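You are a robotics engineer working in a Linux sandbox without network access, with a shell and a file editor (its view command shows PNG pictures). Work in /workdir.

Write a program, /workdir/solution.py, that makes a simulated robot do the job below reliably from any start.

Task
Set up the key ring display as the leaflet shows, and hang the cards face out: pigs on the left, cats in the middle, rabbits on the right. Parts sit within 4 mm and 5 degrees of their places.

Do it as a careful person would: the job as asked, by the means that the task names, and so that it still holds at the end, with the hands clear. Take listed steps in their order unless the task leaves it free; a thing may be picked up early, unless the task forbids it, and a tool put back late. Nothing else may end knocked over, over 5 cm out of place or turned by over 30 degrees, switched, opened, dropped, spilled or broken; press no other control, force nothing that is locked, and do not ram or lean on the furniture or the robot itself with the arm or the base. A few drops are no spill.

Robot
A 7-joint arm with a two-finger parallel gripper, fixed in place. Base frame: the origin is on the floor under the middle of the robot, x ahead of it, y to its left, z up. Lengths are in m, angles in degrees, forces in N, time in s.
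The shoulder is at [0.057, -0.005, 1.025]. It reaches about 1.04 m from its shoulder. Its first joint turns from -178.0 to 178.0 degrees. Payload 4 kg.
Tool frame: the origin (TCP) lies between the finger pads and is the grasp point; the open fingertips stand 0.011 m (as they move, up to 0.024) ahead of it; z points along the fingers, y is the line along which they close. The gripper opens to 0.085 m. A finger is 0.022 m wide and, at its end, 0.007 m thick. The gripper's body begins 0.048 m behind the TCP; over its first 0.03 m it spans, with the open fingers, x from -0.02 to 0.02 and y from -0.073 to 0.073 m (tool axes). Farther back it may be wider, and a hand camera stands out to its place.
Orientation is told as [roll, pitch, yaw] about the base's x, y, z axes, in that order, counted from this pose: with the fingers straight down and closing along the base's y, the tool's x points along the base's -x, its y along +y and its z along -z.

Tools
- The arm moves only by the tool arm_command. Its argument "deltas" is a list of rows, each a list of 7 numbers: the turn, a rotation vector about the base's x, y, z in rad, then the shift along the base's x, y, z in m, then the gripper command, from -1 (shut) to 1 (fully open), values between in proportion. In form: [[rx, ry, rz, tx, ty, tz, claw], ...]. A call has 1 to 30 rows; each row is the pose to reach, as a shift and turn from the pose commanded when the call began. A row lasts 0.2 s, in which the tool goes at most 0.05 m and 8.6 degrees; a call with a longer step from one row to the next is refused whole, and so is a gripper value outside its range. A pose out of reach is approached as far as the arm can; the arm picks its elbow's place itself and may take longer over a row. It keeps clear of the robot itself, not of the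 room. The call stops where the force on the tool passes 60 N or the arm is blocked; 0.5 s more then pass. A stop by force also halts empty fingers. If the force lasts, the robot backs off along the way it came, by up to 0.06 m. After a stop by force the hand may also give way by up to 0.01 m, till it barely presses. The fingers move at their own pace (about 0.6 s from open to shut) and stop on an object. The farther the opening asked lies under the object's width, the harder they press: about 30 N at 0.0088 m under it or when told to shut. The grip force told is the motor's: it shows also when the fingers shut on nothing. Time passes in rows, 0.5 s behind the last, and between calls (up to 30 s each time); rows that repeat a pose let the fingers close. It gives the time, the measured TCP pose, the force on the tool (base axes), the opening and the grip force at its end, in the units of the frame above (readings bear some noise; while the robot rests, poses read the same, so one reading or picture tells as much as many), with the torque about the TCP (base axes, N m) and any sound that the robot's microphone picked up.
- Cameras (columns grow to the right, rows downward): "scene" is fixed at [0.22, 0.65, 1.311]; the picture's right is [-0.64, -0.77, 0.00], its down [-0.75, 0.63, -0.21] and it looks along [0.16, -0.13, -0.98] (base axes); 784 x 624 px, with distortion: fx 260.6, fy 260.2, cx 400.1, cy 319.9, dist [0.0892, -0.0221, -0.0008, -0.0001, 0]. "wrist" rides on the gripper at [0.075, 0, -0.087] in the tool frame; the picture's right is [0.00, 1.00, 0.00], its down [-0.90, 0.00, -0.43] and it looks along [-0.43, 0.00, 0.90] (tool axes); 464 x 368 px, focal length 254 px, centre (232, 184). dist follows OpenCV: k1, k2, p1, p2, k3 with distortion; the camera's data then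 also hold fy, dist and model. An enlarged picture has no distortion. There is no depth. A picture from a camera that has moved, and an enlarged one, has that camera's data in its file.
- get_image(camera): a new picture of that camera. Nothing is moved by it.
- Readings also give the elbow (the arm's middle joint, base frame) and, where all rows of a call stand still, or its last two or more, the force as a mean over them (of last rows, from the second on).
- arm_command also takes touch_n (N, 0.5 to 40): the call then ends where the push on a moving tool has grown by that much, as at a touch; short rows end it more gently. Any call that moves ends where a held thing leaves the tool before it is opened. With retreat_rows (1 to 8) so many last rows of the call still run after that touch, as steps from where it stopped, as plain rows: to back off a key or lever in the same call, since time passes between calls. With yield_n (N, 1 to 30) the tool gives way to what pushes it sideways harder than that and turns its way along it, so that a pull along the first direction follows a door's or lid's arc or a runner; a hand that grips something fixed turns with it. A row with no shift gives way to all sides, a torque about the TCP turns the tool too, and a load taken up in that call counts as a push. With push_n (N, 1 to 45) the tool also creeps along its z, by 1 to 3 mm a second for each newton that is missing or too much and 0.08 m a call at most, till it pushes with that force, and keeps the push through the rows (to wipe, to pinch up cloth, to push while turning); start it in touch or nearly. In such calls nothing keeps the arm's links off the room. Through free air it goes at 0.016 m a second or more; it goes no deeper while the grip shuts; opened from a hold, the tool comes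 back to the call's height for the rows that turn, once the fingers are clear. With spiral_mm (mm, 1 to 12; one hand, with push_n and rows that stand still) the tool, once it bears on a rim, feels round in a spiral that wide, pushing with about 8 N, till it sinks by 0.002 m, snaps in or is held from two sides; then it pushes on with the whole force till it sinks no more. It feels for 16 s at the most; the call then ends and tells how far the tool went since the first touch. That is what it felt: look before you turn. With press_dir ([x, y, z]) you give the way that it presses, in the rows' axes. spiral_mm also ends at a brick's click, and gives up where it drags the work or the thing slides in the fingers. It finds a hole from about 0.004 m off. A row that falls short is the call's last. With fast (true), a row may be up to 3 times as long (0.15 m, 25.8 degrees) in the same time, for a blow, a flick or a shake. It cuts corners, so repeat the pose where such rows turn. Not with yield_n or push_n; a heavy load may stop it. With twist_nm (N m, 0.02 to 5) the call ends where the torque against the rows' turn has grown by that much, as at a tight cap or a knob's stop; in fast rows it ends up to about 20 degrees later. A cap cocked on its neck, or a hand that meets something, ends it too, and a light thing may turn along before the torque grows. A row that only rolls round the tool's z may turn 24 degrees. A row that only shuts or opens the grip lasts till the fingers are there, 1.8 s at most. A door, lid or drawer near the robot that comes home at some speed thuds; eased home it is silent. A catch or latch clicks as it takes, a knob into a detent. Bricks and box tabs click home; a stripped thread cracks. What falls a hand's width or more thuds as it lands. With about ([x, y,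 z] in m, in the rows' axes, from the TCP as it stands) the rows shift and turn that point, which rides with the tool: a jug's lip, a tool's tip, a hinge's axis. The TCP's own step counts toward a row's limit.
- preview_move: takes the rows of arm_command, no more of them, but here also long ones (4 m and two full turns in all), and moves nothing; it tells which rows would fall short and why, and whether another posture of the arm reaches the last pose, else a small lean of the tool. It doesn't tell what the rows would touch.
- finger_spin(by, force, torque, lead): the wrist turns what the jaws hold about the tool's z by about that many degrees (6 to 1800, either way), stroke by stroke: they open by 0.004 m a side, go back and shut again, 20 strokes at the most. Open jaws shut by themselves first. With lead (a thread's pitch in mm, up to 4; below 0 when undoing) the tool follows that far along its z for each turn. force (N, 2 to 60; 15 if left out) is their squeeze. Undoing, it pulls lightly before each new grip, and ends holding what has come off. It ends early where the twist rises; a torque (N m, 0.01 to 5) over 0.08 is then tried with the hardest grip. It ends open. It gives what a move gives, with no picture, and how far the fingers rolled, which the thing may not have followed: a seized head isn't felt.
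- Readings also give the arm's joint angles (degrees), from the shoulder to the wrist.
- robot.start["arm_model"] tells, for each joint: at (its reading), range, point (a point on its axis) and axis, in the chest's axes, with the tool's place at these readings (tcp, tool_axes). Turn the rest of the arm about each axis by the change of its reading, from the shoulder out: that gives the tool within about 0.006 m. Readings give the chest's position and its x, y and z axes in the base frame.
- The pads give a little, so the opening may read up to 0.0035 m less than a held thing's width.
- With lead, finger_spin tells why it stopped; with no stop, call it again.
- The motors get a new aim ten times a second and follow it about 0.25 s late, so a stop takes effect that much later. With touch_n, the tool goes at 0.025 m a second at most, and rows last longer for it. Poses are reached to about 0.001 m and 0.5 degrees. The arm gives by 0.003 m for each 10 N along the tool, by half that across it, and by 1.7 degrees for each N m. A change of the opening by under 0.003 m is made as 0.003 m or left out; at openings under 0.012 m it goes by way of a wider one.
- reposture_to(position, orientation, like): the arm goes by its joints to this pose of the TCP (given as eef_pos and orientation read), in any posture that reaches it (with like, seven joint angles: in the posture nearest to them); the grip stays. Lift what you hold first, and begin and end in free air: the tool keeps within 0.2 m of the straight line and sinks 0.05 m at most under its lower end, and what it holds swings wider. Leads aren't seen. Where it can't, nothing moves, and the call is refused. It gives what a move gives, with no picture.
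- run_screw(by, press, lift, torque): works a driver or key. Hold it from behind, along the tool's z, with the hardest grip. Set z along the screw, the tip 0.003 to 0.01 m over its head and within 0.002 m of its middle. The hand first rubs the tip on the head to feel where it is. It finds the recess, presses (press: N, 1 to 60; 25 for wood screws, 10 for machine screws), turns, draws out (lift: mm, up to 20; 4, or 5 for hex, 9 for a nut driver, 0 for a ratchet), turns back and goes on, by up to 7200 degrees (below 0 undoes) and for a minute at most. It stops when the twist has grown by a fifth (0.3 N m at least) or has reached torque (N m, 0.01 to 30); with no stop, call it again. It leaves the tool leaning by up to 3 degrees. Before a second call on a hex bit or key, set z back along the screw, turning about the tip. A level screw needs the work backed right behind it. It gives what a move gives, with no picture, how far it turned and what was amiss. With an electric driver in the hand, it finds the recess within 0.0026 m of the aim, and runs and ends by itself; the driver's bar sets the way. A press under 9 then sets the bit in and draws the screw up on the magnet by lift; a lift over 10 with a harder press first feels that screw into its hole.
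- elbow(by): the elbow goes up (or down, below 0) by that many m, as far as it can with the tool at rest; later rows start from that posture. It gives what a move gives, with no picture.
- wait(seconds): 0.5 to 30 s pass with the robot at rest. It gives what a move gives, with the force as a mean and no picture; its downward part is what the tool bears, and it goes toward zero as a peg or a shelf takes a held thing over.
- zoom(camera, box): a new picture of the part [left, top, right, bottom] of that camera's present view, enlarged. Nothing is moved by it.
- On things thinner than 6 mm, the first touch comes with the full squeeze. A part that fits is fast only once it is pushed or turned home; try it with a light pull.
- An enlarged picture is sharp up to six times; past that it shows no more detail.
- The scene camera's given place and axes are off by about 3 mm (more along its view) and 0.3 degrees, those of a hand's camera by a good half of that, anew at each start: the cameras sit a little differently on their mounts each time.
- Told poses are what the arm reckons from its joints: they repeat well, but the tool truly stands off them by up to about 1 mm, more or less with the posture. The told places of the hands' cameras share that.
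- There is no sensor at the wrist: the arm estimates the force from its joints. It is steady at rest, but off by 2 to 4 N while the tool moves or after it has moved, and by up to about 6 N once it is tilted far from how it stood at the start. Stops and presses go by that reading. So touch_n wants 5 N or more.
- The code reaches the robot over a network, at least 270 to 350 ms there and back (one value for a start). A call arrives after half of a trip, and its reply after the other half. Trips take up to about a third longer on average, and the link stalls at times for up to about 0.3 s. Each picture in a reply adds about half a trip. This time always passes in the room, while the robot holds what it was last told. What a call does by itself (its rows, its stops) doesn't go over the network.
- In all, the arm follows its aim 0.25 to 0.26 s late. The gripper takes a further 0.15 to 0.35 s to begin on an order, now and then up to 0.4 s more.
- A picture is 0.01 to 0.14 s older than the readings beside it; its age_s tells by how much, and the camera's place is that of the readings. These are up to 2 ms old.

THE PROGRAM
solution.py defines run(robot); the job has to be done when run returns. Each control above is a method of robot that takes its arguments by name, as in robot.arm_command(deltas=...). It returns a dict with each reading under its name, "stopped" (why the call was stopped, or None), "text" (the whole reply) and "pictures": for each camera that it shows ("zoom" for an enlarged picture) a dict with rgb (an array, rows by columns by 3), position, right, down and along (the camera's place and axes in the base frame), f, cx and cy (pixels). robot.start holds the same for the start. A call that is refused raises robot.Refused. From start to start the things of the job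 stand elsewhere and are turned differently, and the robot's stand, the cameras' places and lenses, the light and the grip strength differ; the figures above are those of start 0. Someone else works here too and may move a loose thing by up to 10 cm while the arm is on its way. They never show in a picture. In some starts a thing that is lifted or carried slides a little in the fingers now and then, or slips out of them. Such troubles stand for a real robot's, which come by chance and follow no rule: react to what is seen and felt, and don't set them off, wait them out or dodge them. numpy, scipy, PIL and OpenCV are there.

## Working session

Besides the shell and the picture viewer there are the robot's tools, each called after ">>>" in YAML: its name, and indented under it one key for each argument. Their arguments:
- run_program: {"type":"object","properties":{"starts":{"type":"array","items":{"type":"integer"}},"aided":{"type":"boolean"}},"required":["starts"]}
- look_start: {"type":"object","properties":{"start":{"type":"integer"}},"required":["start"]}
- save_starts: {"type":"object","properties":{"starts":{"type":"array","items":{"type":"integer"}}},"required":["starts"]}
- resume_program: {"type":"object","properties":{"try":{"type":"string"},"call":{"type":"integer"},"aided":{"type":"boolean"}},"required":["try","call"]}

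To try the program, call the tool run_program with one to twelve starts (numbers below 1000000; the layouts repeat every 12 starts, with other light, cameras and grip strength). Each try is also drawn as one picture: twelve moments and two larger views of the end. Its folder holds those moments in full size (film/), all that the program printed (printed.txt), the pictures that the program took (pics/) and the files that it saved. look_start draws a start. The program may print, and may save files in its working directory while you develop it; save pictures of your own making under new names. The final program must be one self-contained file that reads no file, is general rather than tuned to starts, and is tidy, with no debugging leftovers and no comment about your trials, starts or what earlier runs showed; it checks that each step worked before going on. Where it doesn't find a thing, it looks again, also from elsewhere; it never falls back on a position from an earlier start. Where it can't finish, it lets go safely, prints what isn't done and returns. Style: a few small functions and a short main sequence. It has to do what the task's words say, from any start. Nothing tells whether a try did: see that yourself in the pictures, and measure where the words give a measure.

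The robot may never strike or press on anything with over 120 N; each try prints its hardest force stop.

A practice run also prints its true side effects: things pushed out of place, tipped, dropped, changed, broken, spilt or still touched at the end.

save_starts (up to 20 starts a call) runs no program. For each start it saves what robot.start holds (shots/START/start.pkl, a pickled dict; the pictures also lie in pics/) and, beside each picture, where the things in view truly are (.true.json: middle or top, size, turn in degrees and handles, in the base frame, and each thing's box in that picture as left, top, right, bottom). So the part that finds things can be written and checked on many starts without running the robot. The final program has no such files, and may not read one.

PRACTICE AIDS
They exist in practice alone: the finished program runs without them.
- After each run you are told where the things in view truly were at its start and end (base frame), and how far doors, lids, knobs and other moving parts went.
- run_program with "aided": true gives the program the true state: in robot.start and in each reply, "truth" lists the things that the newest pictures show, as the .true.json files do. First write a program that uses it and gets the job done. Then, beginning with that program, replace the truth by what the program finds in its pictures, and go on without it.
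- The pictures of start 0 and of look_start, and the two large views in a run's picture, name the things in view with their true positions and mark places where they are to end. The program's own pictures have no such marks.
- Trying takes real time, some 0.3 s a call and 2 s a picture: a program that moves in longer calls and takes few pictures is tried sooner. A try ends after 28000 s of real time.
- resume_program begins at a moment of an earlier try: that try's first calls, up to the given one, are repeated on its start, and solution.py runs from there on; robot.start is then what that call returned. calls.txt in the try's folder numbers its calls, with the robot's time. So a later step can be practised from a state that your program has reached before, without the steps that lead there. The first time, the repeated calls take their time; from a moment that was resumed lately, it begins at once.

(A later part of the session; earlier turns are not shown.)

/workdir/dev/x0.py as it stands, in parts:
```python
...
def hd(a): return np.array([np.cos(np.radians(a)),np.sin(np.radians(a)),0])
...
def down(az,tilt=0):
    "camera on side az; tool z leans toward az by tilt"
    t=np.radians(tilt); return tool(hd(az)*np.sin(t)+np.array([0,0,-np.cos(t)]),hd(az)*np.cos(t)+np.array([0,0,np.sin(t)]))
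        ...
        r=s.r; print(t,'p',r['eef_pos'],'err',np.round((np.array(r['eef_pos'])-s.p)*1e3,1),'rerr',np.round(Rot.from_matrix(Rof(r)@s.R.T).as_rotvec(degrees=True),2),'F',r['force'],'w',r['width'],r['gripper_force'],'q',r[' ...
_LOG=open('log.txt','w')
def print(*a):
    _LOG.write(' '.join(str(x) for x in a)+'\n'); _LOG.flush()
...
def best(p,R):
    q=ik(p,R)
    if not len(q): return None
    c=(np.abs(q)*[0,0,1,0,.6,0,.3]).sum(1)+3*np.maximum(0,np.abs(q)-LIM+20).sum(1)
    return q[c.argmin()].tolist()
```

>>> run_program:
  starts: [0,1,2,3,4,5,6,7,8,9,10,11]
  aided: true

```text
start 0: the program crashed; ended at 15 s after 11 calls; force stops 0; side effects: none; picture: runs/009_start0/film.png
truly, at the start (base frame, m): display plinth middle [0.401, 0.472, 0.764], turned -133.0 degrees; grooved post middle [0.021, 0.632, 0.764], turned -1.0 degrees; grooved post middle [0.066, 0.679, 0.764], turned -1.0 degrees; peg panel middle [0.193, 0.821, 0.797], turned -43.0 degrees; dark wooden peg middle [0.428, 0.336, 0.78], turned -43.0 degrees; pig key ring card middle [0.608, 0.504, 0.754], turned -9.0 degrees; dark wooden peg middle [0.468, 0.299, 0.78], turned -43.0 degrees; cat key ring card middle [0.704, 0.333, 0.761], turned -110.0 degrees; dark wooden peg middle [0.508, 0.261, 0.78], turned -43.0 degrees; rabbit key ring card middle [0.545, 0.451, 0.792], turned -43.0 degrees; peg panel middle [0.155, 0.781, 0.797], turned -43.0 degrees; dark wooden peg middle [0.391, 0.297, 0.78], turned -43.0 degrees; pig key ring card middle [0.619, 0.279, 0.774], turned -31.0 degrees; dark wooden peg middle [0.431, 0.259, 0.78], turned -43.0 degrees; cat key ring card middle [0.497, 0.4, 0.792], turned -43.0 degrees; dark wooden peg middle [0.471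, 0.222, 0.78], turned -43.0 degrees
truly, at the end (base frame, m): display plinth middle [0.401, 0.472, 0.764], turned -133.0 degrees; grooved post middle [0.021, 0.632, 0.764], turned -1.0 degrees; grooved post middle [0.066, 0.679, 0.764], turned -1.0 degrees; peg panel middle [0.193, 0.821, 0.797], turned -43.0 degrees; dark wooden peg middle [0.428, 0.336, 0.78], turned -43.0 degrees; pig key ring card middle [0.608, 0.504, 0.754], turned -9.0 degrees; dark wooden peg middle [0.468, 0.299, 0.78], turned -43.0 degrees; cat key ring card middle [0.704, 0.333, 0.761], turned -110.0 degrees; dark wooden peg middle [0.508, 0.261, 0.78], turned -43.0 degrees; rabbit key ring card middle [0.545, 0.451, 0.792], turned -43.0 degrees; peg panel middle [0.155, 0.781, 0.797], turned -43.0 degrees; dark wooden peg middle [0.391, 0.297, 0.78], turned -43.0 degrees; pig key ring card middle [0.619, 0.279, 0.774], turned -31.0 degrees; dark wooden peg middle [0.431, 0.259, 0.78], turned -43.0 degrees; cat key ring card middle [0.497, 0.4, 0.792], turned -43.0 degrees; dark wooden peg middle [0.471, 0.222, 0.78], turned -43.0 degrees
Traceback (most recent call last):
  File "solution.py", line 81, in run
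    a.rep(p,R,best(p,R)); a.show()
    ~~~~~^^^^^^^^^^^^^^^
  File "solution.py", line 32, in rep
    s.r=s.robot.reposture_to(position=list(map(float,p)),orientation=eul(R),**k); s.p=np.array(p,float); s.R=R; return s.r
        ~~~~~~~~~~~~~~~~~~~~^^^^^^^^^^^^^^^^^^^^^^^^^^^^^^^^^^^^^^^^^^^^^^^^^^^^
Refused: it found no way there; nothing moved

start 1: the program crashed; ended at 55 s after 22 calls; force stops 0; side effects: none; picture: runs/009_start1/film.png
truly, at the start (base frame, m): display plinth middle [0.483, 0.574, 0.764], turned -134.0 degrees; grooved post middle [0.074, 0.601, 0.764], turned 37.0 degrees; grooved post middle [0.121, 0.646, 0.764], turned 37.0 degrees; peg panel middle [0.257, 0.779, 0.797], turned -47.0 degrees; dark wooden peg middle [0.461, 0.281, 0.78], turned -47.0 degrees; pig key ring card middle [0.622, 0.402, 0.764], turned -47.0 degrees; dark wooden peg middle [0.499, 0.241, 0.78], turned -47.0 degrees; cat key ring card middle [0.695, 0.272, 0.792], turned -47.0 degrees; dark wooden peg middle [0.537, 0.201, 0.78], turned -47.0 degrees; rabbit key ring card middle [0.585, 0.388, 0.792], turned -47.0 degrees; peg panel middle [0.217, 0.742, 0.797], turned -47.0 degrees; dark wooden peg middle [0.422, 0.244, 0.78], turned -47.0 degrees; pig key ring card middle [0.624, 0.192, 0.756], turned 48.0 degrees; dark wooden peg middle [0.46, 0.204, 0.78], turned -47.0 degrees; cat key ring card middle [0.554, 0.408, 0.779], turned 52.0 degrees; dark wooden peg middle [0.498, 0.164, 0.78], turned -47.0 degrees
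truly, at the end (base frame, m): display plinth middle [0.483, 0.574, 0.764], turned -134.0 degrees; grooved post middle [0.074, 0.601, 0.764], turned 37.0 degrees; grooved post middle [0.121, 0.646, 0.764], turned 37.0 degrees; peg panel middle [0.257, 0.779, 0.797], turned -47.0 degrees; dark wooden peg middle [0.461, 0.281, 0.78], turned -47.0 degrees; pig key ring card middle [0.622, 0.402, 0.764], turned -47.0 degrees; dark wooden peg middle [0.499, 0.241, 0.78], turned -47.0 degrees; cat key ring card middle [0.695, 0.272, 0.792], turned -47.0 degrees; dark wooden peg middle [0.537, 0.201, 0.78], turned -47.0 degrees; rabbit key ring card middle [0.585, 0.388, 0.792], turned -47.0 degrees; peg panel middle [0.217, 0.742, 0.797], turned -47.0 degrees; dark wooden peg middle [0.422, 0.244, 0.78], turned -47.0 degrees; pig key ring card middle [0.624, 0.192, 0.756], turned 48.0 degrees; dark wooden peg middle [0.46, 0.204, 0.78], turned -47.0 degrees; cat key ring card middle [0.554, 0.408, 0.779], turned 52.0 degrees; dark wooden peg middle [0.498, 0.164, 0.78], turned -47.0 degrees
Traceback (most recent call last):
  File "solution.py", line 86, in run
    a.rep(p,R,best(p,R)); a.show(); out['cal'].append((a.zoom(2),a.r))
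    ~~~~~^^^^^^^^^^^^^^^
  File "solution.py", line 32, in rep
    s.r=s.robot.reposture_to(position=list(map(float,p)),orientation=eul(R),**k); s.p=np.array(p,float); s.R=R; return s.r
        ~~~~~~~~~~~~~~~~~~~~^^^^^^^^^^^^^^^^^^^^^^^^^^^^^^^^^^^^^^^^^^^^^^^^^^^^
Refused: it found no way there; nothing moved

start 2: the program crashed; ended at 8 s after 6 calls; force stops 0; side effects: none; picture: runs/009_start2/film.png
truly, at the start (base frame, m): display plinth middle [0.329, 0.518, 0.764], turned -45.0 degrees; grooved post middle [-0.006, 0.593, 0.764], turned 37.0 degrees; grooved post middle [0.04, 0.639, 0.764], turned 37.0 degrees; peg panel middle [0.171, 0.777, 0.797], turned -45.0 degrees; dark wooden peg middle [0.392, 0.286, 0.78], turned -45.0 degrees; pig key ring card middle [0.569, 0.34, 0.792], turned -45.0 degrees; dark wooden peg middle [0.431, 0.247, 0.78], turned -45.0 degrees; cat key ring card middle [0.702, 0.295, 0.756], turned -131.0 degrees; dark wooden peg middle [0.47, 0.208, 0.78], turned -45.0 degrees; rabbit key ring card middle [0.512, 0.397, 0.792], turned -45.0 degrees; peg panel middle [0.132, 0.738, 0.797], turned -45.0 degrees; dark wooden peg middle [0.354, 0.248, 0.78], turned -45.0 degrees; pig key ring card middle [0.594, 0.196, 0.786], turned 118.0 degrees; dark wooden peg middle [0.393, 0.209, 0.78], turned -45.0 degrees; cat key ring card middle [0.463, 0.347, 0.792], turned -45.0 degrees; dark wooden peg middle [0.432, 0.17, 0.78], turned -45.0 degrees
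truly, at the end (base frame, m): display plinth middle [0.329, 0.518, 0.764], turned -45.0 degrees; grooved post middle [-0.006, 0.593, 0.764], turned 37.0 degrees; grooved post middle [0.04, 0.639, 0.764], turned 37.0 degrees; peg panel middle [0.171, 0.777, 0.797], turned -45.0 degrees; dark wooden peg middle [0.392, 0.286, 0.78], turned -45.0 degrees; pig key ring card middle [0.569, 0.34, 0.792], turned -45.0 degrees; dark wooden peg middle [0.431, 0.247, 0.78], turned -45.0 degrees; cat key ring card middle [0.702, 0.295, 0.756], turned -131.0 degrees; dark wooden peg middle [0.47, 0.208, 0.78], turned -45.0 degrees; rabbit key ring card middle [0.512, 0.397, 0.792], turned -45.0 degrees; peg panel middle [0.132, 0.738, 0.797], turned -45.0 degrees; dark wooden peg middle [0.354, 0.248, 0.78], turned -45.0 degrees; pig key ring card middle [0.594, 0.196, 0.786], turned 118.0 degrees; dark wooden peg middle [0.393, 0.209, 0.78], turned -45.0 degrees; cat key ring card middle [0.463, 0.347, 0.792], turned -45.0 degrees; dark wooden peg middle [0.432, 0.17, 0.78], turned -45.0 degrees
Traceback (most recent call last):
  File "solution.py", line 81, in run
    a.rep(p,R,best(p,R)); a.show()
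    ~~~~~^^^^^^^^^^^^^^^
  File "solution.py", line 32, in rep
    s.r=s.robot.reposture_to(position=list(map(float,p)),orientation=eul(R),**k); s.p=np.array(p,float); s.R=R; return s.r
        ~~~~~~~~~~~~~~~~~~~~^^^^^^^^^^^^^^^^^^^^^^^^^^^^^^^^^^^^^^^^^^^^^^^^^^^^
Refused: it found no way there; nothing moved

start 3: the program crashed; ended at 48 s after 22 calls; force stops 0; side effects: none; picture: runs/009_start3/film.png
truly, at the start (base frame, m): display plinth middle [0.225, 0.602, 0.764], turned -129.0 degrees; grooved post middle [-0.015, 0.682, 0.764], turned -155.0 degrees; grooved post middle [0.032, 0.726, 0.764], turned -155.0 degrees; peg panel middle [0.167, 0.86, 0.797], turned -47.0 degrees; dark wooden peg middle [0.373, 0.363, 0.78], turned -47.0 degrees; pig key ring card middle [0.551, 0.412, 0.792], turned -47.0 degrees; dark wooden peg middle [0.41, 0.323, 0.78], turned -47.0 degrees; cat key ring card middle [0.616, 0.309, 0.76], turned -149.0 degrees; dark wooden peg middle [0.448, 0.283, 0.78], turned -47.0 degrees; rabbit key ring card middle [0.496, 0.47, 0.792], turned -47.0 degrees; peg panel middle [0.127, 0.822, 0.797], turned -47.0 degrees; dark wooden peg middle [0.333, 0.326, 0.78], turned -47.0 degrees; pig key ring card middle [0.559, 0.203, 0.754], turned -57.0 degrees; dark wooden peg middle [0.371, 0.286, 0.78], turned -47.0 degrees; cat key ring card middle [0.451, 0.401, 0.761], turned 144.0 degrees; dark wooden peg middle [0.409, 0.246, 0.78], turned -47.0 degrees
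truly, at the end (base frame, m): display plinth middle [0.225, 0.602, 0.764], turned -129.0 degrees; grooved post middle [-0.015, 0.682, 0.764], turned -155.0 degrees; grooved post middle [0.032, 0.726, 0.764], turned -155.0 degrees; peg panel middle [0.167, 0.86, 0.797], turned -47.0 degrees; dark wooden peg middle [0.373, 0.363, 0.78], turned -47.0 degrees; pig key ring card middle [0.551, 0.412, 0.792], turned -47.0 degrees; dark wooden peg middle [0.41, 0.323, 0.78], turned -47.0 degrees; cat key ring card middle [0.616, 0.309, 0.76], turned -149.0 degrees; dark wooden peg middle [0.448, 0.283, 0.78], turned -47.0 degrees; rabbit key ring card middle [0.496, 0.47, 0.792], turned -47.0 degrees; peg panel middle [0.127, 0.822, 0.797], turned -47.0 degrees; dark wooden peg middle [0.333, 0.326, 0.78], turned -47.0 degrees; pig key ring card middle [0.559, 0.203, 0.754], turned -57.0 degrees; dark wooden peg middle [0.371, 0.286, 0.78], turned -47.0 degrees; cat key ring card middle [0.451, 0.401, 0.761], turned 144.0 degrees; dark wooden peg middle [0.409, 0.246, 0.78], turned -47.0 degrees
Traceback (most recent call last):
  File "solution.py", line 86, in run
    a.rep(p,R,best(p,R)); a.show(); out['cal'].append((a.zoom(2),a.r))
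    ~~~~~^^^^^^^^^^^^^^^
  File "solution.py", line 32, in rep
    s.r=s.robot.reposture_to(position=list(map(float,p)),orientation=eul(R),**k); s.p=np.array(p,float); s.R=R; return s.r
        ~~~~~~~~~~~~~~~~~~~~^^^^^^^^^^^^^^^^^^^^^^^^^^^^^^^^^^^^^^^^^^^^^^^^^^^^
Refused: it found no way there; nothing moved

start 4: the program crashed; ended at 6 s after 6 calls; force stops 0; side effects: none; picture: runs/009_start4/film.png
truly, at the start (base frame, m): display plinth middle [0.263, 0.42, 0.764], turned -156.0 degrees; grooved post middle [0.004, 0.569, 0.764], turned -117.0 degrees; grooved post middle [0.05, 0.615, 0.764], turned -117.0 degrees; peg panel middle [0.18, 0.753, 0.797], turned -44.0 degrees; dark wooden peg middle [0.403, 0.264, 0.78], turned -44.0 degrees; pig key ring card middle [0.58, 0.319, 0.792], turned -44.0 degrees; dark wooden peg middle [0.443, 0.225, 0.78], turned -44.0 degrees; cat key ring card middle [0.681, 0.322, 0.755], turned -45.0 degrees; dark wooden peg middle [0.481, 0.186, 0.78], turned -45.0 degrees; rabbit key ring card middle [0.564, 0.376, 0.761], turned -35.0 degrees; peg panel middle [0.142, 0.714, 0.797], turned -44.0 degrees; dark wooden peg middle [0.366, 0.225, 0.78], turned -44.0 degrees; pig key ring card middle [0.664, 0.205, 0.756], turned 136.0 degrees; dark wooden peg middle [0.405, 0.186, 0.78], turned -44.0 degrees; cat key ring card middle [0.474, 0.325, 0.792], turned -44.0 degrees; dark wooden peg middle [0.444, 0.148, 0.78], turned -44.0 degrees
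truly, at the end (base frame, m): display plinth middle [0.263, 0.42, 0.764], turned -156.0 degrees; grooved post middle [0.004, 0.569, 0.764], turned -117.0 degrees; grooved post middle [0.05, 0.615, 0.764], turned -117.0 degrees; peg panel middle [0.18, 0.753, 0.797], turned -44.0 degrees; dark wooden peg middle [0.403, 0.264, 0.78], turned -44.0 degrees; pig key ring card middle [0.58, 0.319, 0.792], turned -44.0 degrees; dark wooden peg middle [0.443, 0.225, 0.78], turned -44.0 degrees; cat key ring card middle [0.681, 0.322, 0.755], turned -45.0 degrees; dark wooden peg middle [0.481, 0.186, 0.78], turned -45.0 degrees; rabbit key ring card middle [0.564, 0.376, 0.761], turned -35.0 degrees; peg panel middle [0.142, 0.714, 0.797], turned -44.0 degrees; dark wooden peg middle [0.366, 0.225, 0.78], turned -44.0 degrees; pig key ring card middle [0.664, 0.205, 0.756], turned 136.0 degrees; dark wooden peg middle [0.405, 0.186, 0.78], turned -44.0 degrees; cat key ring card middle [0.474, 0.325, 0.792], turned -44.0 degrees; dark wooden peg middle [0.444, 0.148, 0.78], turned -44.0 degrees
Traceback (most recent call last):
  File "solution.py", line 81, in run
    a.rep(p,R,best(p,R)); a.show()
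    ~~~~~^^^^^^^^^^^^^^^
  File "solution.py", line 32, in rep
    s.r=s.robot.reposture_to(position=list(map(float,p)),orientation=eul(R),**k); s.p=np.array(p,float); s.R=R; return s.r
        ~~~~~~~~~~~~~~~~~~~~^^^^^^^^^^^^^^^^^^^^^^^^^^^^^^^^^^^^^^^^^^^^^^^^^^^^
Refused: it found no way there; nothing moved

start 5: the program crashed; ended at 10 s after 6 calls; force stops 0; side effects: none; picture: runs/009_start5/film.png
truly, at the start (base frame, m): display plinth middle [0.286, 0.607, 0.764], turned -52.0 degrees; grooved post middle [-0.094, 0.618, 0.764], turned 43.0 degrees; grooved post middle [-0.048, 0.665, 0.764], turned 43.0 degrees; peg panel middle [0.081, 0.804, 0.797], turned -44.0 degrees; dark wooden peg middle [0.308, 0.316, 0.78], turned -44.0 degrees; pig key ring card middle [0.528, 0.421, 0.756], turned 28.0 degrees; dark wooden peg middle [0.348, 0.278, 0.78], turned -44.0 degrees; cat key ring card middle [0.549, 0.351, 0.761], turned -44.0 degrees; dark wooden peg middle [0.387, 0.24, 0.78], turned -44.0 degrees; rabbit key ring card middle [0.427, 0.428, 0.792], turned -44.0 degrees; peg panel middle [0.043, 0.765, 0.797], turned -44.0 degrees; dark wooden peg middle [0.27, 0.277, 0.78], turned -44.0 degrees; pig key ring card middle [0.596, 0.229, 0.744], turned 73.0 degrees; dark wooden peg middle [0.31, 0.239, 0.78], turned -44.0 degrees; cat key ring card middle [0.378, 0.378, 0.792], turned -44.0 degrees; dark wooden peg middle [0.35, 0.201, 0.78], turned -44.0 degrees
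truly, at the end (base frame, m): display plinth middle [0.286, 0.607, 0.764], turned -52.0 degrees; grooved post middle [-0.094, 0.618, 0.764], turned 43.0 degrees; grooved post middle [-0.048, 0.665, 0.764], turned 43.0 degrees; peg panel middle [0.081, 0.804, 0.797], turned -44.0 degrees; dark wooden peg middle [0.308, 0.316, 0.78], turned -44.0 degrees; pig key ring card middle [0.528, 0.421, 0.756], turned 28.0 degrees; dark wooden peg middle [0.348, 0.278, 0.78], turned -44.0 degrees; cat key ring card middle [0.549, 0.351, 0.761], turned -44.0 degrees; dark wooden peg middle [0.387, 0.24, 0.78], turned -44.0 degrees; rabbit key ring card middle [0.427, 0.428, 0.792], turned -44.0 degrees; peg panel middle [0.043, 0.765, 0.797], turned -44.0 degrees; dark wooden peg middle [0.27, 0.277, 0.78], turned -44.0 degrees; pig key ring card middle [0.596, 0.229, 0.744], turned 73.0 degrees; dark wooden peg middle [0.31, 0.239, 0.78], turned -44.0 degrees; cat key ring card middle [0.378, 0.378, 0.792], turned -44.0 degrees; dark wooden peg middle [0.35, 0.201, 0.78], turned -44.0 degrees
Traceback (most recent call last):
  File "solution.py", line 81, in run
    a.rep(p,R,best(p,R)); a.show()
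    ~~~~~^^^^^^^^^^^^^^^
  File "solution.py", line 32, in rep
    s.r=s.robot.reposture_to(position=list(map(float,p)),orientation=eul(R),**k); s.p=np.array(p,float); s.R=R; return s.r
        ~~~~~~~~~~~~~~~~~~~~^^^^^^^^^^^^^^^^^^^^^^^^^^^^^^^^^^^^^^^^^^^^^^^^^^^^
Refused: it found no way there; nothing moved

start 6: the program crashed; ended at 10 s after 6 calls; force stops 0; side effects: none; picture: runs/009_start6/film.png
truly, at the start (base frame, m): display plinth middle [0.303, 0.579, 0.764], turned -142.0 degrees; grooved post middle [-0.006, 0.63, 0.764], turned 41.0 degrees; grooved post middle [0.042, 0.674, 0.764], turned 41.0 degrees; peg panel middle [0.181, 0.803, 0.797], turned -48.0 degrees; dark wooden peg middle [0.373, 0.301, 0.78], turned -48.0 degrees; pig key ring card middle [0.61, 0.384, 0.756], turned 54.0 degrees; dark wooden peg middle [0.41, 0.26, 0.78], turned -48.0 degrees; cat key ring card middle [0.647, 0.373, 0.748], turned -137.0 degrees; dark wooden peg middle [0.447, 0.219, 0.78], turned -48.0 degrees; rabbit key ring card middle [0.521, 0.473, 0.756], turned 53.0 degrees; peg panel middle [0.14, 0.767, 0.797], turned -48.0 degrees; dark wooden peg middle [0.333, 0.265, 0.78], turned -48.0 degrees; pig key ring card middle [0.555, 0.238, 0.792], turned -48.0 degrees; dark wooden peg middle [0.37, 0.224, 0.78], turned -48.0 degrees; cat key ring card middle [0.448, 0.357, 0.792], turned -48.0 degrees; dark wooden peg middle [0.406, 0.183, 0.78], turned -48.0 degrees
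truly, at the end (base frame, m): display plinth middle [0.303, 0.579, 0.764], turned -142.0 degrees; grooved post middle [-0.006, 0.63, 0.764], turned 41.0 degrees; grooved post middle [0.042, 0.674, 0.764], turned 41.0 degrees; peg panel middle [0.181, 0.803, 0.797], turned -48.0 degrees; dark wooden peg middle [0.373, 0.301, 0.78], turned -48.0 degrees; pig key ring card middle [0.61, 0.384, 0.756], turned 54.0 degrees; dark wooden peg middle [0.41, 0.26, 0.78], turned -48.0 degrees; cat key ring card middle [0.647, 0.373, 0.748], turned -137.0 degrees; dark wooden peg middle [0.447, 0.219, 0.78], turned -48.0 degrees; rabbit key ring card middle [0.521, 0.473, 0.756], turned 53.0 degrees; peg panel middle [0.14, 0.767, 0.797], turned -48.0 degrees; dark wooden peg middle [0.333, 0.265, 0.78], turned -48.0 degrees; pig key ring card middle [0.555, 0.238, 0.792], turned -48.0 degrees; dark wooden peg middle [0.37, 0.224, 0.78], turned -48.0 degrees; cat key ring card middle [0.448, 0.357, 0.792], turned -48.0 degrees; dark wooden peg middle [0.406, 0.183, 0.78], turned -48.0 degrees
Traceback (most recent call last):
  File "solution.py", line 81, in run
    a.rep(p,R,best(p,R)); a.show()
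    ~~~~~^^^^^^^^^^^^^^^
  File "solution.py", line 32, in rep
    s.r=s.robot.reposture_to(position=list(map(float,p)),orientation=eul(R),**k); s.p=np.array(p,float); s.R=R; return s.r
        ~~~~~~~~~~~~~~~~~~~~^^^^^^^^^^^^^^^^^^^^^^^^^^^^^^^^^^^^^^^^^^^^^^^^^^^^
Refused: it found no way there; nothing moved

start 7: the program crashed; ended at 9 s after 6 calls; force stops 0; side effects: none; picture: runs/009_start7/film.png
truly, at the start (base frame, m): display plinth middle [0.218, 0.622, 0.764], turned 50.0 degrees; grooved post middle [-0.046, 0.648, 0.764], turned 49.0 degrees; grooved post middle [0.0, 0.694, 0.764], turned 49.0 degrees; peg panel middle [0.132, 0.832, 0.797], turned -45.0 degrees; dark wooden peg middle [0.35, 0.34, 0.78], turned -45.0 degrees; pig key ring card middle [0.565, 0.523, 0.744], turned 129.0 degrees; dark wooden peg middle [0.389, 0.301, 0.78], turned -45.0 degrees; cat key ring card middle [0.66, 0.358, 0.756], turned 21.0 degrees; dark wooden peg middle [0.428, 0.262, 0.78], turned -45.0 degrees; rabbit key ring card middle [0.471, 0.45, 0.792], turned -45.0 degrees; peg panel middle [0.093, 0.793, 0.797], turned -45.0 degrees; dark wooden peg middle [0.312, 0.302, 0.78], turned -45.0 degrees; pig key ring card middle [0.478, 0.261, 0.76], turned -66.0 degrees; dark wooden peg middle [0.351, 0.263, 0.78], turned -45.0 degrees; cat key ring card middle [0.338, 0.417, 0.756], turned 93.0 degrees; dark wooden peg middle [0.39, 0.224, 0.78], turned -45.0 degrees
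truly, at the end (base frame, m): display plinth middle [0.218, 0.622, 0.764], turned 50.0 degrees; grooved post middle [-0.046, 0.648, 0.764], turned 49.0 degrees; grooved post middle [0.0, 0.694, 0.764], turned 49.0 degrees; peg panel middle [0.132, 0.832, 0.797], turned -45.0 degrees; dark wooden peg middle [0.35, 0.34, 0.78], turned -45.0 degrees; pig key ring card middle [0.565, 0.523, 0.744], turned 129.0 degrees; dark wooden peg middle [0.389, 0.301, 0.78], turned -45.0 degrees; cat key ring card middle [0.66, 0.358, 0.756], turned 21.0 degrees; dark wooden peg middle [0.428, 0.262, 0.78], turned -45.0 degrees; rabbit key ring card middle [0.471, 0.45, 0.792], turned -45.0 degrees; peg panel middle [0.093, 0.793, 0.797], turned -45.0 degrees; dark wooden peg middle [0.312, 0.302, 0.78], turned -45.0 degrees; pig key ring card middle [0.478, 0.261, 0.76], turned -66.0 degrees; dark wooden peg middle [0.351, 0.263, 0.78], turned -45.0 degrees; cat key ring card middle [0.338, 0.417, 0.756], turned 93.0 degrees; dark wooden peg middle [0.39, 0.224, 0.78], turned -45.0 degrees
Traceback (most recent call last):
  File "solution.py", line 81, in run
    a.rep(p,R,best(p,R)); a.show()
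    ~~~~~^^^^^^^^^^^^^^^
  File "solution.py", line 32, in rep
    s.r=s.robot.reposture_to(position=list(map(float,p)),orientation=eul(R),**k); s.p=np.array(p,float); s.R=R; return s.r
        ~~~~~~~~~~~~~~~~~~~~^^^^^^^^^^^^^^^^^^^^^^^^^^^^^^^^^^^^^^^^^^^^^^^^^^^^
Refused: it found no way there; nothing moved

start 8: the program crashed; ended at 10 s after 6 calls; force stops 0; side effects: none; picture: runs/009_start8/film.png
truly, at the start (base frame, m): display plinth middle [0.226, 0.388, 0.764], turned -135.0 degrees; grooved post middle [-0.028, 0.565, 0.764], turned -127.0 degrees; grooved post middle [0.019, 0.61, 0.764], turned -127.0 degrees; peg panel middle [0.153, 0.744, 0.797], turned -46.0 degrees; dark wooden peg middle [0.361, 0.247, 0.78], turned -46.0 degrees; pig key ring card middle [0.657, 0.308, 0.746], turned 124.0 degrees; dark wooden peg middle [0.399, 0.207, 0.78], turned -46.0 degrees; cat key ring card middle [0.686, 0.247, 0.755], turned 20.0 degrees; dark wooden peg middle [0.437, 0.167, 0.78], turned -46.0 degrees; rabbit key ring card middle [0.508, 0.374, 0.761], turned -75.0 degrees; peg panel middle [0.114, 0.706, 0.797], turned -46.0 degrees; dark wooden peg middle [0.322, 0.21, 0.78], turned -46.0 degrees; pig key ring card middle [0.595, 0.132, 0.753], turned 135.0 degrees; dark wooden peg middle [0.36, 0.17, 0.78], turned -46.0 degrees; cat key ring card middle [0.417, 0.307, 0.761], turned 154.0 degrees; dark wooden peg middle [0.398, 0.13, 0.78], turned -46.0 degrees
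truly, at the end (base frame, m): display plinth middle [0.226, 0.388, 0.764], turned -135.0 degrees; grooved post middle [-0.028, 0.565, 0.764], turned -127.0 degrees; grooved post middle [0.019, 0.61, 0.764], turned -127.0 degrees; peg panel middle [0.153, 0.744, 0.797], turned -46.0 degrees; dark wooden peg middle [0.361, 0.247, 0.78], turned -46.0 degrees; pig key ring card middle [0.657, 0.308, 0.746], turned 124.0 degrees; dark wooden peg middle [0.399, 0.207, 0.78], turned -46.0 degrees; cat key ring card middle [0.686, 0.247, 0.755], turned 20.0 degrees; dark wooden peg middle [0.437, 0.167, 0.78], turned -46.0 degrees; rabbit key ring card middle [0.508, 0.374, 0.761], turned -75.0 degrees; peg panel middle [0.114, 0.706, 0.797], turned -46.0 degrees; dark wooden peg middle [0.322, 0.21, 0.78], turned -46.0 degrees; pig key ring card middle [0.595, 0.132, 0.753], turned 135.0 degrees; dark wooden peg middle [0.36, 0.17, 0.78], turned -46.0 degrees; cat key ring card middle [0.417, 0.307, 0.761], turned 154.0 degrees; dark wooden peg middle [0.398, 0.13, 0.78], turned -46.0 degrees
Traceback (most recent call last):
  File "solution.py", line 81, in run
    a.rep(p,R,best(p,R)); a.show()
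    ~~~~~^^^^^^^^^^^^^^^
  File "solution.py", line 32, in rep
    s.r=s.robot.reposture_to(position=list(map(float,p)),orientation=eul(R),**k); s.p=np.array(p,float); s.R=R; return s.r
        ~~~~~~~~~~~~~~~~~~~~^^^^^^^^^^^^^^^^^^^^^^^^^^^^^^^^^^^^^^^^^^^^^^^^^^^^
Refused: it found no way there; nothing moved

start 9: the program crashed; ended at 18 s after 11 calls; force stops 0; side effects: none; picture: runs/009_start9/film.png
truly, at the start (base frame, m): display plinth middle [0.262, 0.524, 0.764], turned -161.0 degrees; grooved post middle [-0.046, 0.659, 0.764], turned -48.0 degrees; grooved post middle [0.001, 0.705, 0.764], turned -48.0 degrees; peg panel middle [0.133, 0.841, 0.797], turned -45.0 degrees; dark wooden peg middle [0.349, 0.348, 0.78], turned -45.0 degrees; pig key ring card middle [0.618, 0.462, 0.744], turned 114.0 degrees; dark wooden peg middle [0.388, 0.309, 0.78], turned -45.0 degrees; cat key ring card middle [0.583, 0.344, 0.792], turned -45.0 degrees; dark wooden peg middle [0.426, 0.27, 0.78], turned -45.0 degrees; rabbit key ring card middle [0.476, 0.54, 0.756], turned 62.0 degrees; peg panel middle [0.094, 0.803, 0.797], turned -45.0 degrees; dark wooden peg middle [0.311, 0.31, 0.78], turned -45.0 degrees; pig key ring card middle [0.533, 0.295, 0.792], turned -45.0 degrees; dark wooden peg middle [0.349, 0.271, 0.78], turned -45.0 degrees; cat key ring card middle [0.421, 0.409, 0.792], turned -45.0 degrees; dark wooden peg middle [0.388, 0.232, 0.78], turned -45.0 degrees
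truly, at the end (base frame, m): display plinth middle [0.262, 0.524, 0.764], turned -161.0 degrees; grooved post middle [-0.046, 0.659, 0.764], turned -48.0 degrees; grooved post middle [0.001, 0.705, 0.764], turned -48.0 degrees; peg panel middle [0.133, 0.841, 0.797], turned -45.0 degrees; dark wooden peg middle [0.349, 0.348, 0.78], turned -45.0 degrees; pig key ring card middle [0.618, 0.462, 0.744], turned 114.0 degrees; dark wooden peg middle [0.388, 0.309, 0.78], turned -45.0 degrees; cat key ring card middle [0.583, 0.344, 0.792], turned -45.0 degrees; dark wooden peg middle [0.426, 0.27, 0.78], turned -45.0 degrees; rabbit key ring card middle [0.476, 0.54, 0.756], turned 62.0 degrees; peg panel middle [0.094, 0.803, 0.797], turned -45.0 degrees; dark wooden peg middle [0.311, 0.31, 0.78], turned -45.0 degrees; pig key ring card middle [0.533, 0.295, 0.792], turned -45.0 degrees; dark wooden peg middle [0.349, 0.271, 0.78], turned -45.0 degrees; cat key ring card middle [0.421, 0.409, 0.792], turned -45.0 degrees; dark wooden peg middle [0.388, 0.232, 0.78], turned -45.0 degrees
Traceback (most recent call last):
  File "solution.py", line 81, in run
    a.rep(p,R,best(p,R)); a.show()
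    ~~~~~^^^^^^^^^^^^^^^
  File "solution.py", line 32, in rep
    s.r=s.robot.reposture_to(position=list(map(float,p)),orientation=eul(R),**k); s.p=np.array(p,float); s.R=R; return s.r
        ~~~~~~~~~~~~~~~~~~~~^^^^^^^^^^^^^^^^^^^^^^^^^^^^^^^^^^^^^^^^^^^^^^^^^^^^
Refused: it found no way there; nothing moved

start 10: the program crashed; ended at 9 s after 6 calls; force stops 0; side effects: none; picture: runs/009_start10/film.png
truly, at the start (base frame, m): display plinth middle [0.35, 0.441, 0.764], turned 23.0 degrees; grooved post middle [0.067, 0.573, 0.764], turned -114.0 degrees; grooved post middle [0.114, 0.618, 0.764], turned -114.0 degrees; peg panel middle [0.249, 0.752, 0.797], turned -46.0 degrees; dark wooden peg middle [0.455, 0.255, 0.78], turned -46.0 degrees; pig key ring card middle [0.634, 0.304, 0.792], turned -46.0 degrees; dark wooden peg middle [0.493, 0.215, 0.78], turned -46.0 degrees; cat key ring card middle [0.689, 0.246, 0.792], turned -46.0 degrees; dark wooden peg middle [0.531, 0.175, 0.78], turned -46.0 degrees; rabbit key ring card middle [0.639, 0.45, 0.744], turned 134.0 degrees; peg panel middle [0.209, 0.714, 0.797], turned -46.0 degrees; dark wooden peg middle [0.416, 0.218, 0.78], turned -46.0 degrees; pig key ring card middle [0.594, 0.193, 0.756], turned -136.0 degrees; dark wooden peg middle [0.454, 0.178, 0.78], turned -46.0 degrees; cat key ring card middle [0.471, 0.344, 0.756], turned 164.0 degrees; dark wooden peg middle [0.492, 0.138, 0.78], turned -46.0 degrees
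truly, at the end (base frame, m): display plinth middle [0.35, 0.441, 0.764], turned 23.0 degrees; grooved post middle [0.067, 0.573, 0.764], turned -114.0 degrees; grooved post middle [0.114, 0.618, 0.764], turned -114.0 degrees; peg panel middle [0.249, 0.752, 0.797], turned -46.0 degrees; dark wooden peg middle [0.455, 0.255, 0.78], turned -46.0 degrees; pig key ring card middle [0.634, 0.304, 0.792], turned -46.0 degrees; dark wooden peg middle [0.493, 0.215, 0.78], turned -46.0 degrees; cat key ring card middle [0.689, 0.246, 0.792], turned -46.0 degrees; dark wooden peg middle [0.531, 0.175, 0.78], turned -46.0 degrees; rabbit key ring card middle [0.639, 0.45, 0.744], turned 134.0 degrees; peg panel middle [0.209, 0.714, 0.797], turned -46.0 degrees; dark wooden peg middle [0.416, 0.218, 0.78], turned -46.0 degrees; pig key ring card middle [0.594, 0.193, 0.756], turned -136.0 degrees; dark wooden peg middle [0.454, 0.178, 0.78], turned -46.0 degrees; cat key ring card middle [0.471, 0.344, 0.756], turned 164.0 degrees; dark wooden peg middle [0.492, 0.138, 0.78], turned -46.0 degrees
Traceback (most recent call last):
  File "solution.py", line 81, in run
    a.rep(p,R,best(p,R)); a.show()
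    ~~~~~^^^^^^^^^^^^^^^
  File "solution.py", line 32, in rep
    s.r=s.robot.reposture_to(position=list(map(float,p)),orientation=eul(R),**k); s.p=np.array(p,float); s.R=R; return s.r
        ~~~~~~~~~~~~~~~~~~~~^^^^^^^^^^^^^^^^^^^^^^^^^^^^^^^^^^^^^^^^^^^^^^^^^^^^
Refused: it found no way there; nothing moved

start 11: the program crashed; ended at 9 s after 6 calls; force stops 0; side effects: none; picture: runs/009_start11/film.png
truly, at the start (base frame, m): display plinth middle [0.28, 0.413, 0.764], turned 83.0 degrees; grooved post middle [-0.04, 0.547, 0.764], turned -25.0 degrees; grooved post middle [0.004, 0.594, 0.764], turned -25.0 degrees; peg panel middle [0.131, 0.736, 0.797], turned -43.0 degrees; dark wooden peg middle [0.366, 0.252, 0.78], turned -43.0 degrees; pig key ring card middle [0.542, 0.312, 0.792], turned -43.0 degrees; dark wooden peg middle [0.407, 0.214, 0.78], turned -43.0 degrees; cat key ring card middle [0.632, 0.312, 0.756], turned 37.0 degrees; dark wooden peg middle [0.447, 0.177, 0.78], turned -43.0 degrees; rabbit key ring card middle [0.547, 0.409, 0.755], turned -157.0 degrees; peg panel middle [0.093, 0.696, 0.797], turned -43.0 degrees; dark wooden peg middle [0.33, 0.212, 0.78], turned -43.0 degrees; pig key ring card middle [0.649, 0.197, 0.754], turned 146.0 degrees; dark wooden peg middle [0.37, 0.175, 0.78], turned -43.0 degrees; cat key ring card middle [0.436, 0.315, 0.792], turned -43.0 degrees; dark wooden peg middle [0.41, 0.137, 0.78], turned -43.0 degrees
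truly, at the end (base frame, m): display plinth middle [0.28, 0.413, 0.764], turned 83.0 degrees; grooved post middle [-0.04, 0.547, 0.764], turned -25.0 degrees; grooved post middle [0.004, 0.594, 0.764], turned -25.0 degrees; peg panel middle [0.131, 0.736, 0.797], turned -43.0 degrees; dark wooden peg middle [0.366, 0.252, 0.78], turned -43.0 degrees; pig key ring card middle [0.542, 0.312, 0.792], turned -43.0 degrees; dark wooden peg middle [0.407, 0.214, 0.78], turned -43.0 degrees; cat key ring card middle [0.632, 0.312, 0.756], turned 37.0 degrees; dark wooden peg middle [0.447, 0.177, 0.78], turned -43.0 degrees; rabbit key ring card middle [0.547, 0.409, 0.755], turned -157.0 degrees; peg panel middle [0.093, 0.696, 0.797], turned -43.0 degrees; dark wooden peg middle [0.33, 0.212, 0.78], turned -43.0 degrees; pig key ring card middle [0.649, 0.197, 0.754], turned 146.0 degrees; dark wooden peg middle [0.37, 0.175, 0.78], turned -43.0 degrees; cat key ring card middle [0.436, 0.315, 0.792], turned -43.0 degrees; dark wooden peg middle [0.41, 0.137, 0.78], turned -43.0 degrees
Traceback (most recent call last):
  File "solution.py", line 81, in run
    a.rep(p,R,best(p,R)); a.show()
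    ~~~~~^^^^^^^^^^^^^^^
  File "solution.py", line 32, in rep
    s.r=s.robot.reposture_to(position=list(map(float,p)),orientation=eul(R),**k); s.p=np.array(p,float); s.R=R; return s.r
        ~~~~~~~~~~~~~~~~~~~~^^^^^^^^^^^^^^^^^^^^^^^^^^^^^^^^^^^^^^^^^^^^^^^^^^^^
Refused: it found no way there; nothing moved
```

```bash
cd /workdir; ls runs/*/out.pkl | tail -13; df -h . | tail -1; free -g | head -2; python3 -c "import cv2,scipy,numpy;print(cv2.__version__,scipy.__version__,numpy.__version__)"
```

```text
runs/007_start4/out.pkl
/dev/vda        252G  1.6G   80G   2% /
               total        used        free      shared  buff/cache   available
Mem:               3           0           3           0           0           3
4.12.0 1.16.1 2.3.5
```

```bash
cd /workdir
cat > tmp/t.py <<'E'
exec(open('dev/x0.py').read().replace("_LOG=open('log.txt','w')","import sys;_LOG=sys.stdout"))
import json
np.set_printoptions(precision=3,suppress=True,linewidth=150)
for s in (0,1,2,4,8):
    print(s,open(f'runs/009_start{s}/log.txt').read().strip().split('\n')[-1].split('q')[-1])
    T=json.load(open(f'shots/{s}/pics/000_scene.true.json'))['things'];Z=np.array([0,0,1.])
    P=[t for t in T if t['name']=='peg panel']; yaw=P[0]['yaw']; A,B=hd(yaw),hd(yaw+90)
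    far=max((np.array(t['centre']) for t in P),key=lambda c:c@B); O=far+0.2956*A-0.1285*B; O[2]=0.749
    for k in (0.38,0.08,-0.25):
        R=down(yaw+90,30); p=O+A*k-B*0.08+Z*0.48-R@[0.075,0,-0.087]; print('  ',p,np.round(best(p,R)))
E
python3 tmp/t.py
```

```text
0  [48.6, 1.8, -14.6, 99.4, 10.9, 50.3, -21.0]
   [0.53  0.192 1.116] [ 12.   9.   0.  92. -20.  56.  43.]
   [0.311 0.397 1.116] [ 63.   1.   0. 100.  10.  50. -20.]
   [0.07  0.622 1.116] [101.  29.   0.  63.  25.  71. -58.]
1  [29.8, 27.3, 1.9, 88.1, 10.1, 64.0, -89.4]
   [0.55  0.128 1.116] [  3.   9.   0.  91. -22.  58.  48.]
   [0.345 0.347 1.116] [154.   7. 107. 103.  -5.  49.  -3.]
   [0.12  0.589 1.116] [ 96.  24.   0.  70.  26.  69. -59.]
2  [-4.4, 1.8, -9.3, 99.5, -22.3, 57.3, 48.9]
   [0.486 0.137 1.116] [  5.   1.   0. 100. -23.  57.  49.]
   [0.274 0.349 1.116] [154.  26. 120. 107. -31.  57.  17.]
   [0.041 0.582 1.116] [105.  25.   0.  69.  27.  72. -66.]
4  [6.3, 4.2, 6.0, 97.0, -25.2, 59.6, 55.0]
   [0.506 0.118 1.116] [  1.   4.   0.  97. -24.  59.  54.]
   [0.29  0.327 1.116] [152.  26. 124. 109. -34.  59.  26.]
   [0.053 0.556 1.116] [104.  20.   0.  76.  27.  69. -65.]
8  [-84.8, 19.6, -104.2, 103.1, 6.6, 54.5, 25.9]
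   [0.457 0.098 1.116] [ -89.   19. -110.  104.    7.   55.   24.]
   [0.249 0.314 1.116] [152.  37. 132. 112. -42.  68.  30.]
   [0.019 0.551 1.116] [109.  22.   0.  74.  28.  73. -71.]
```

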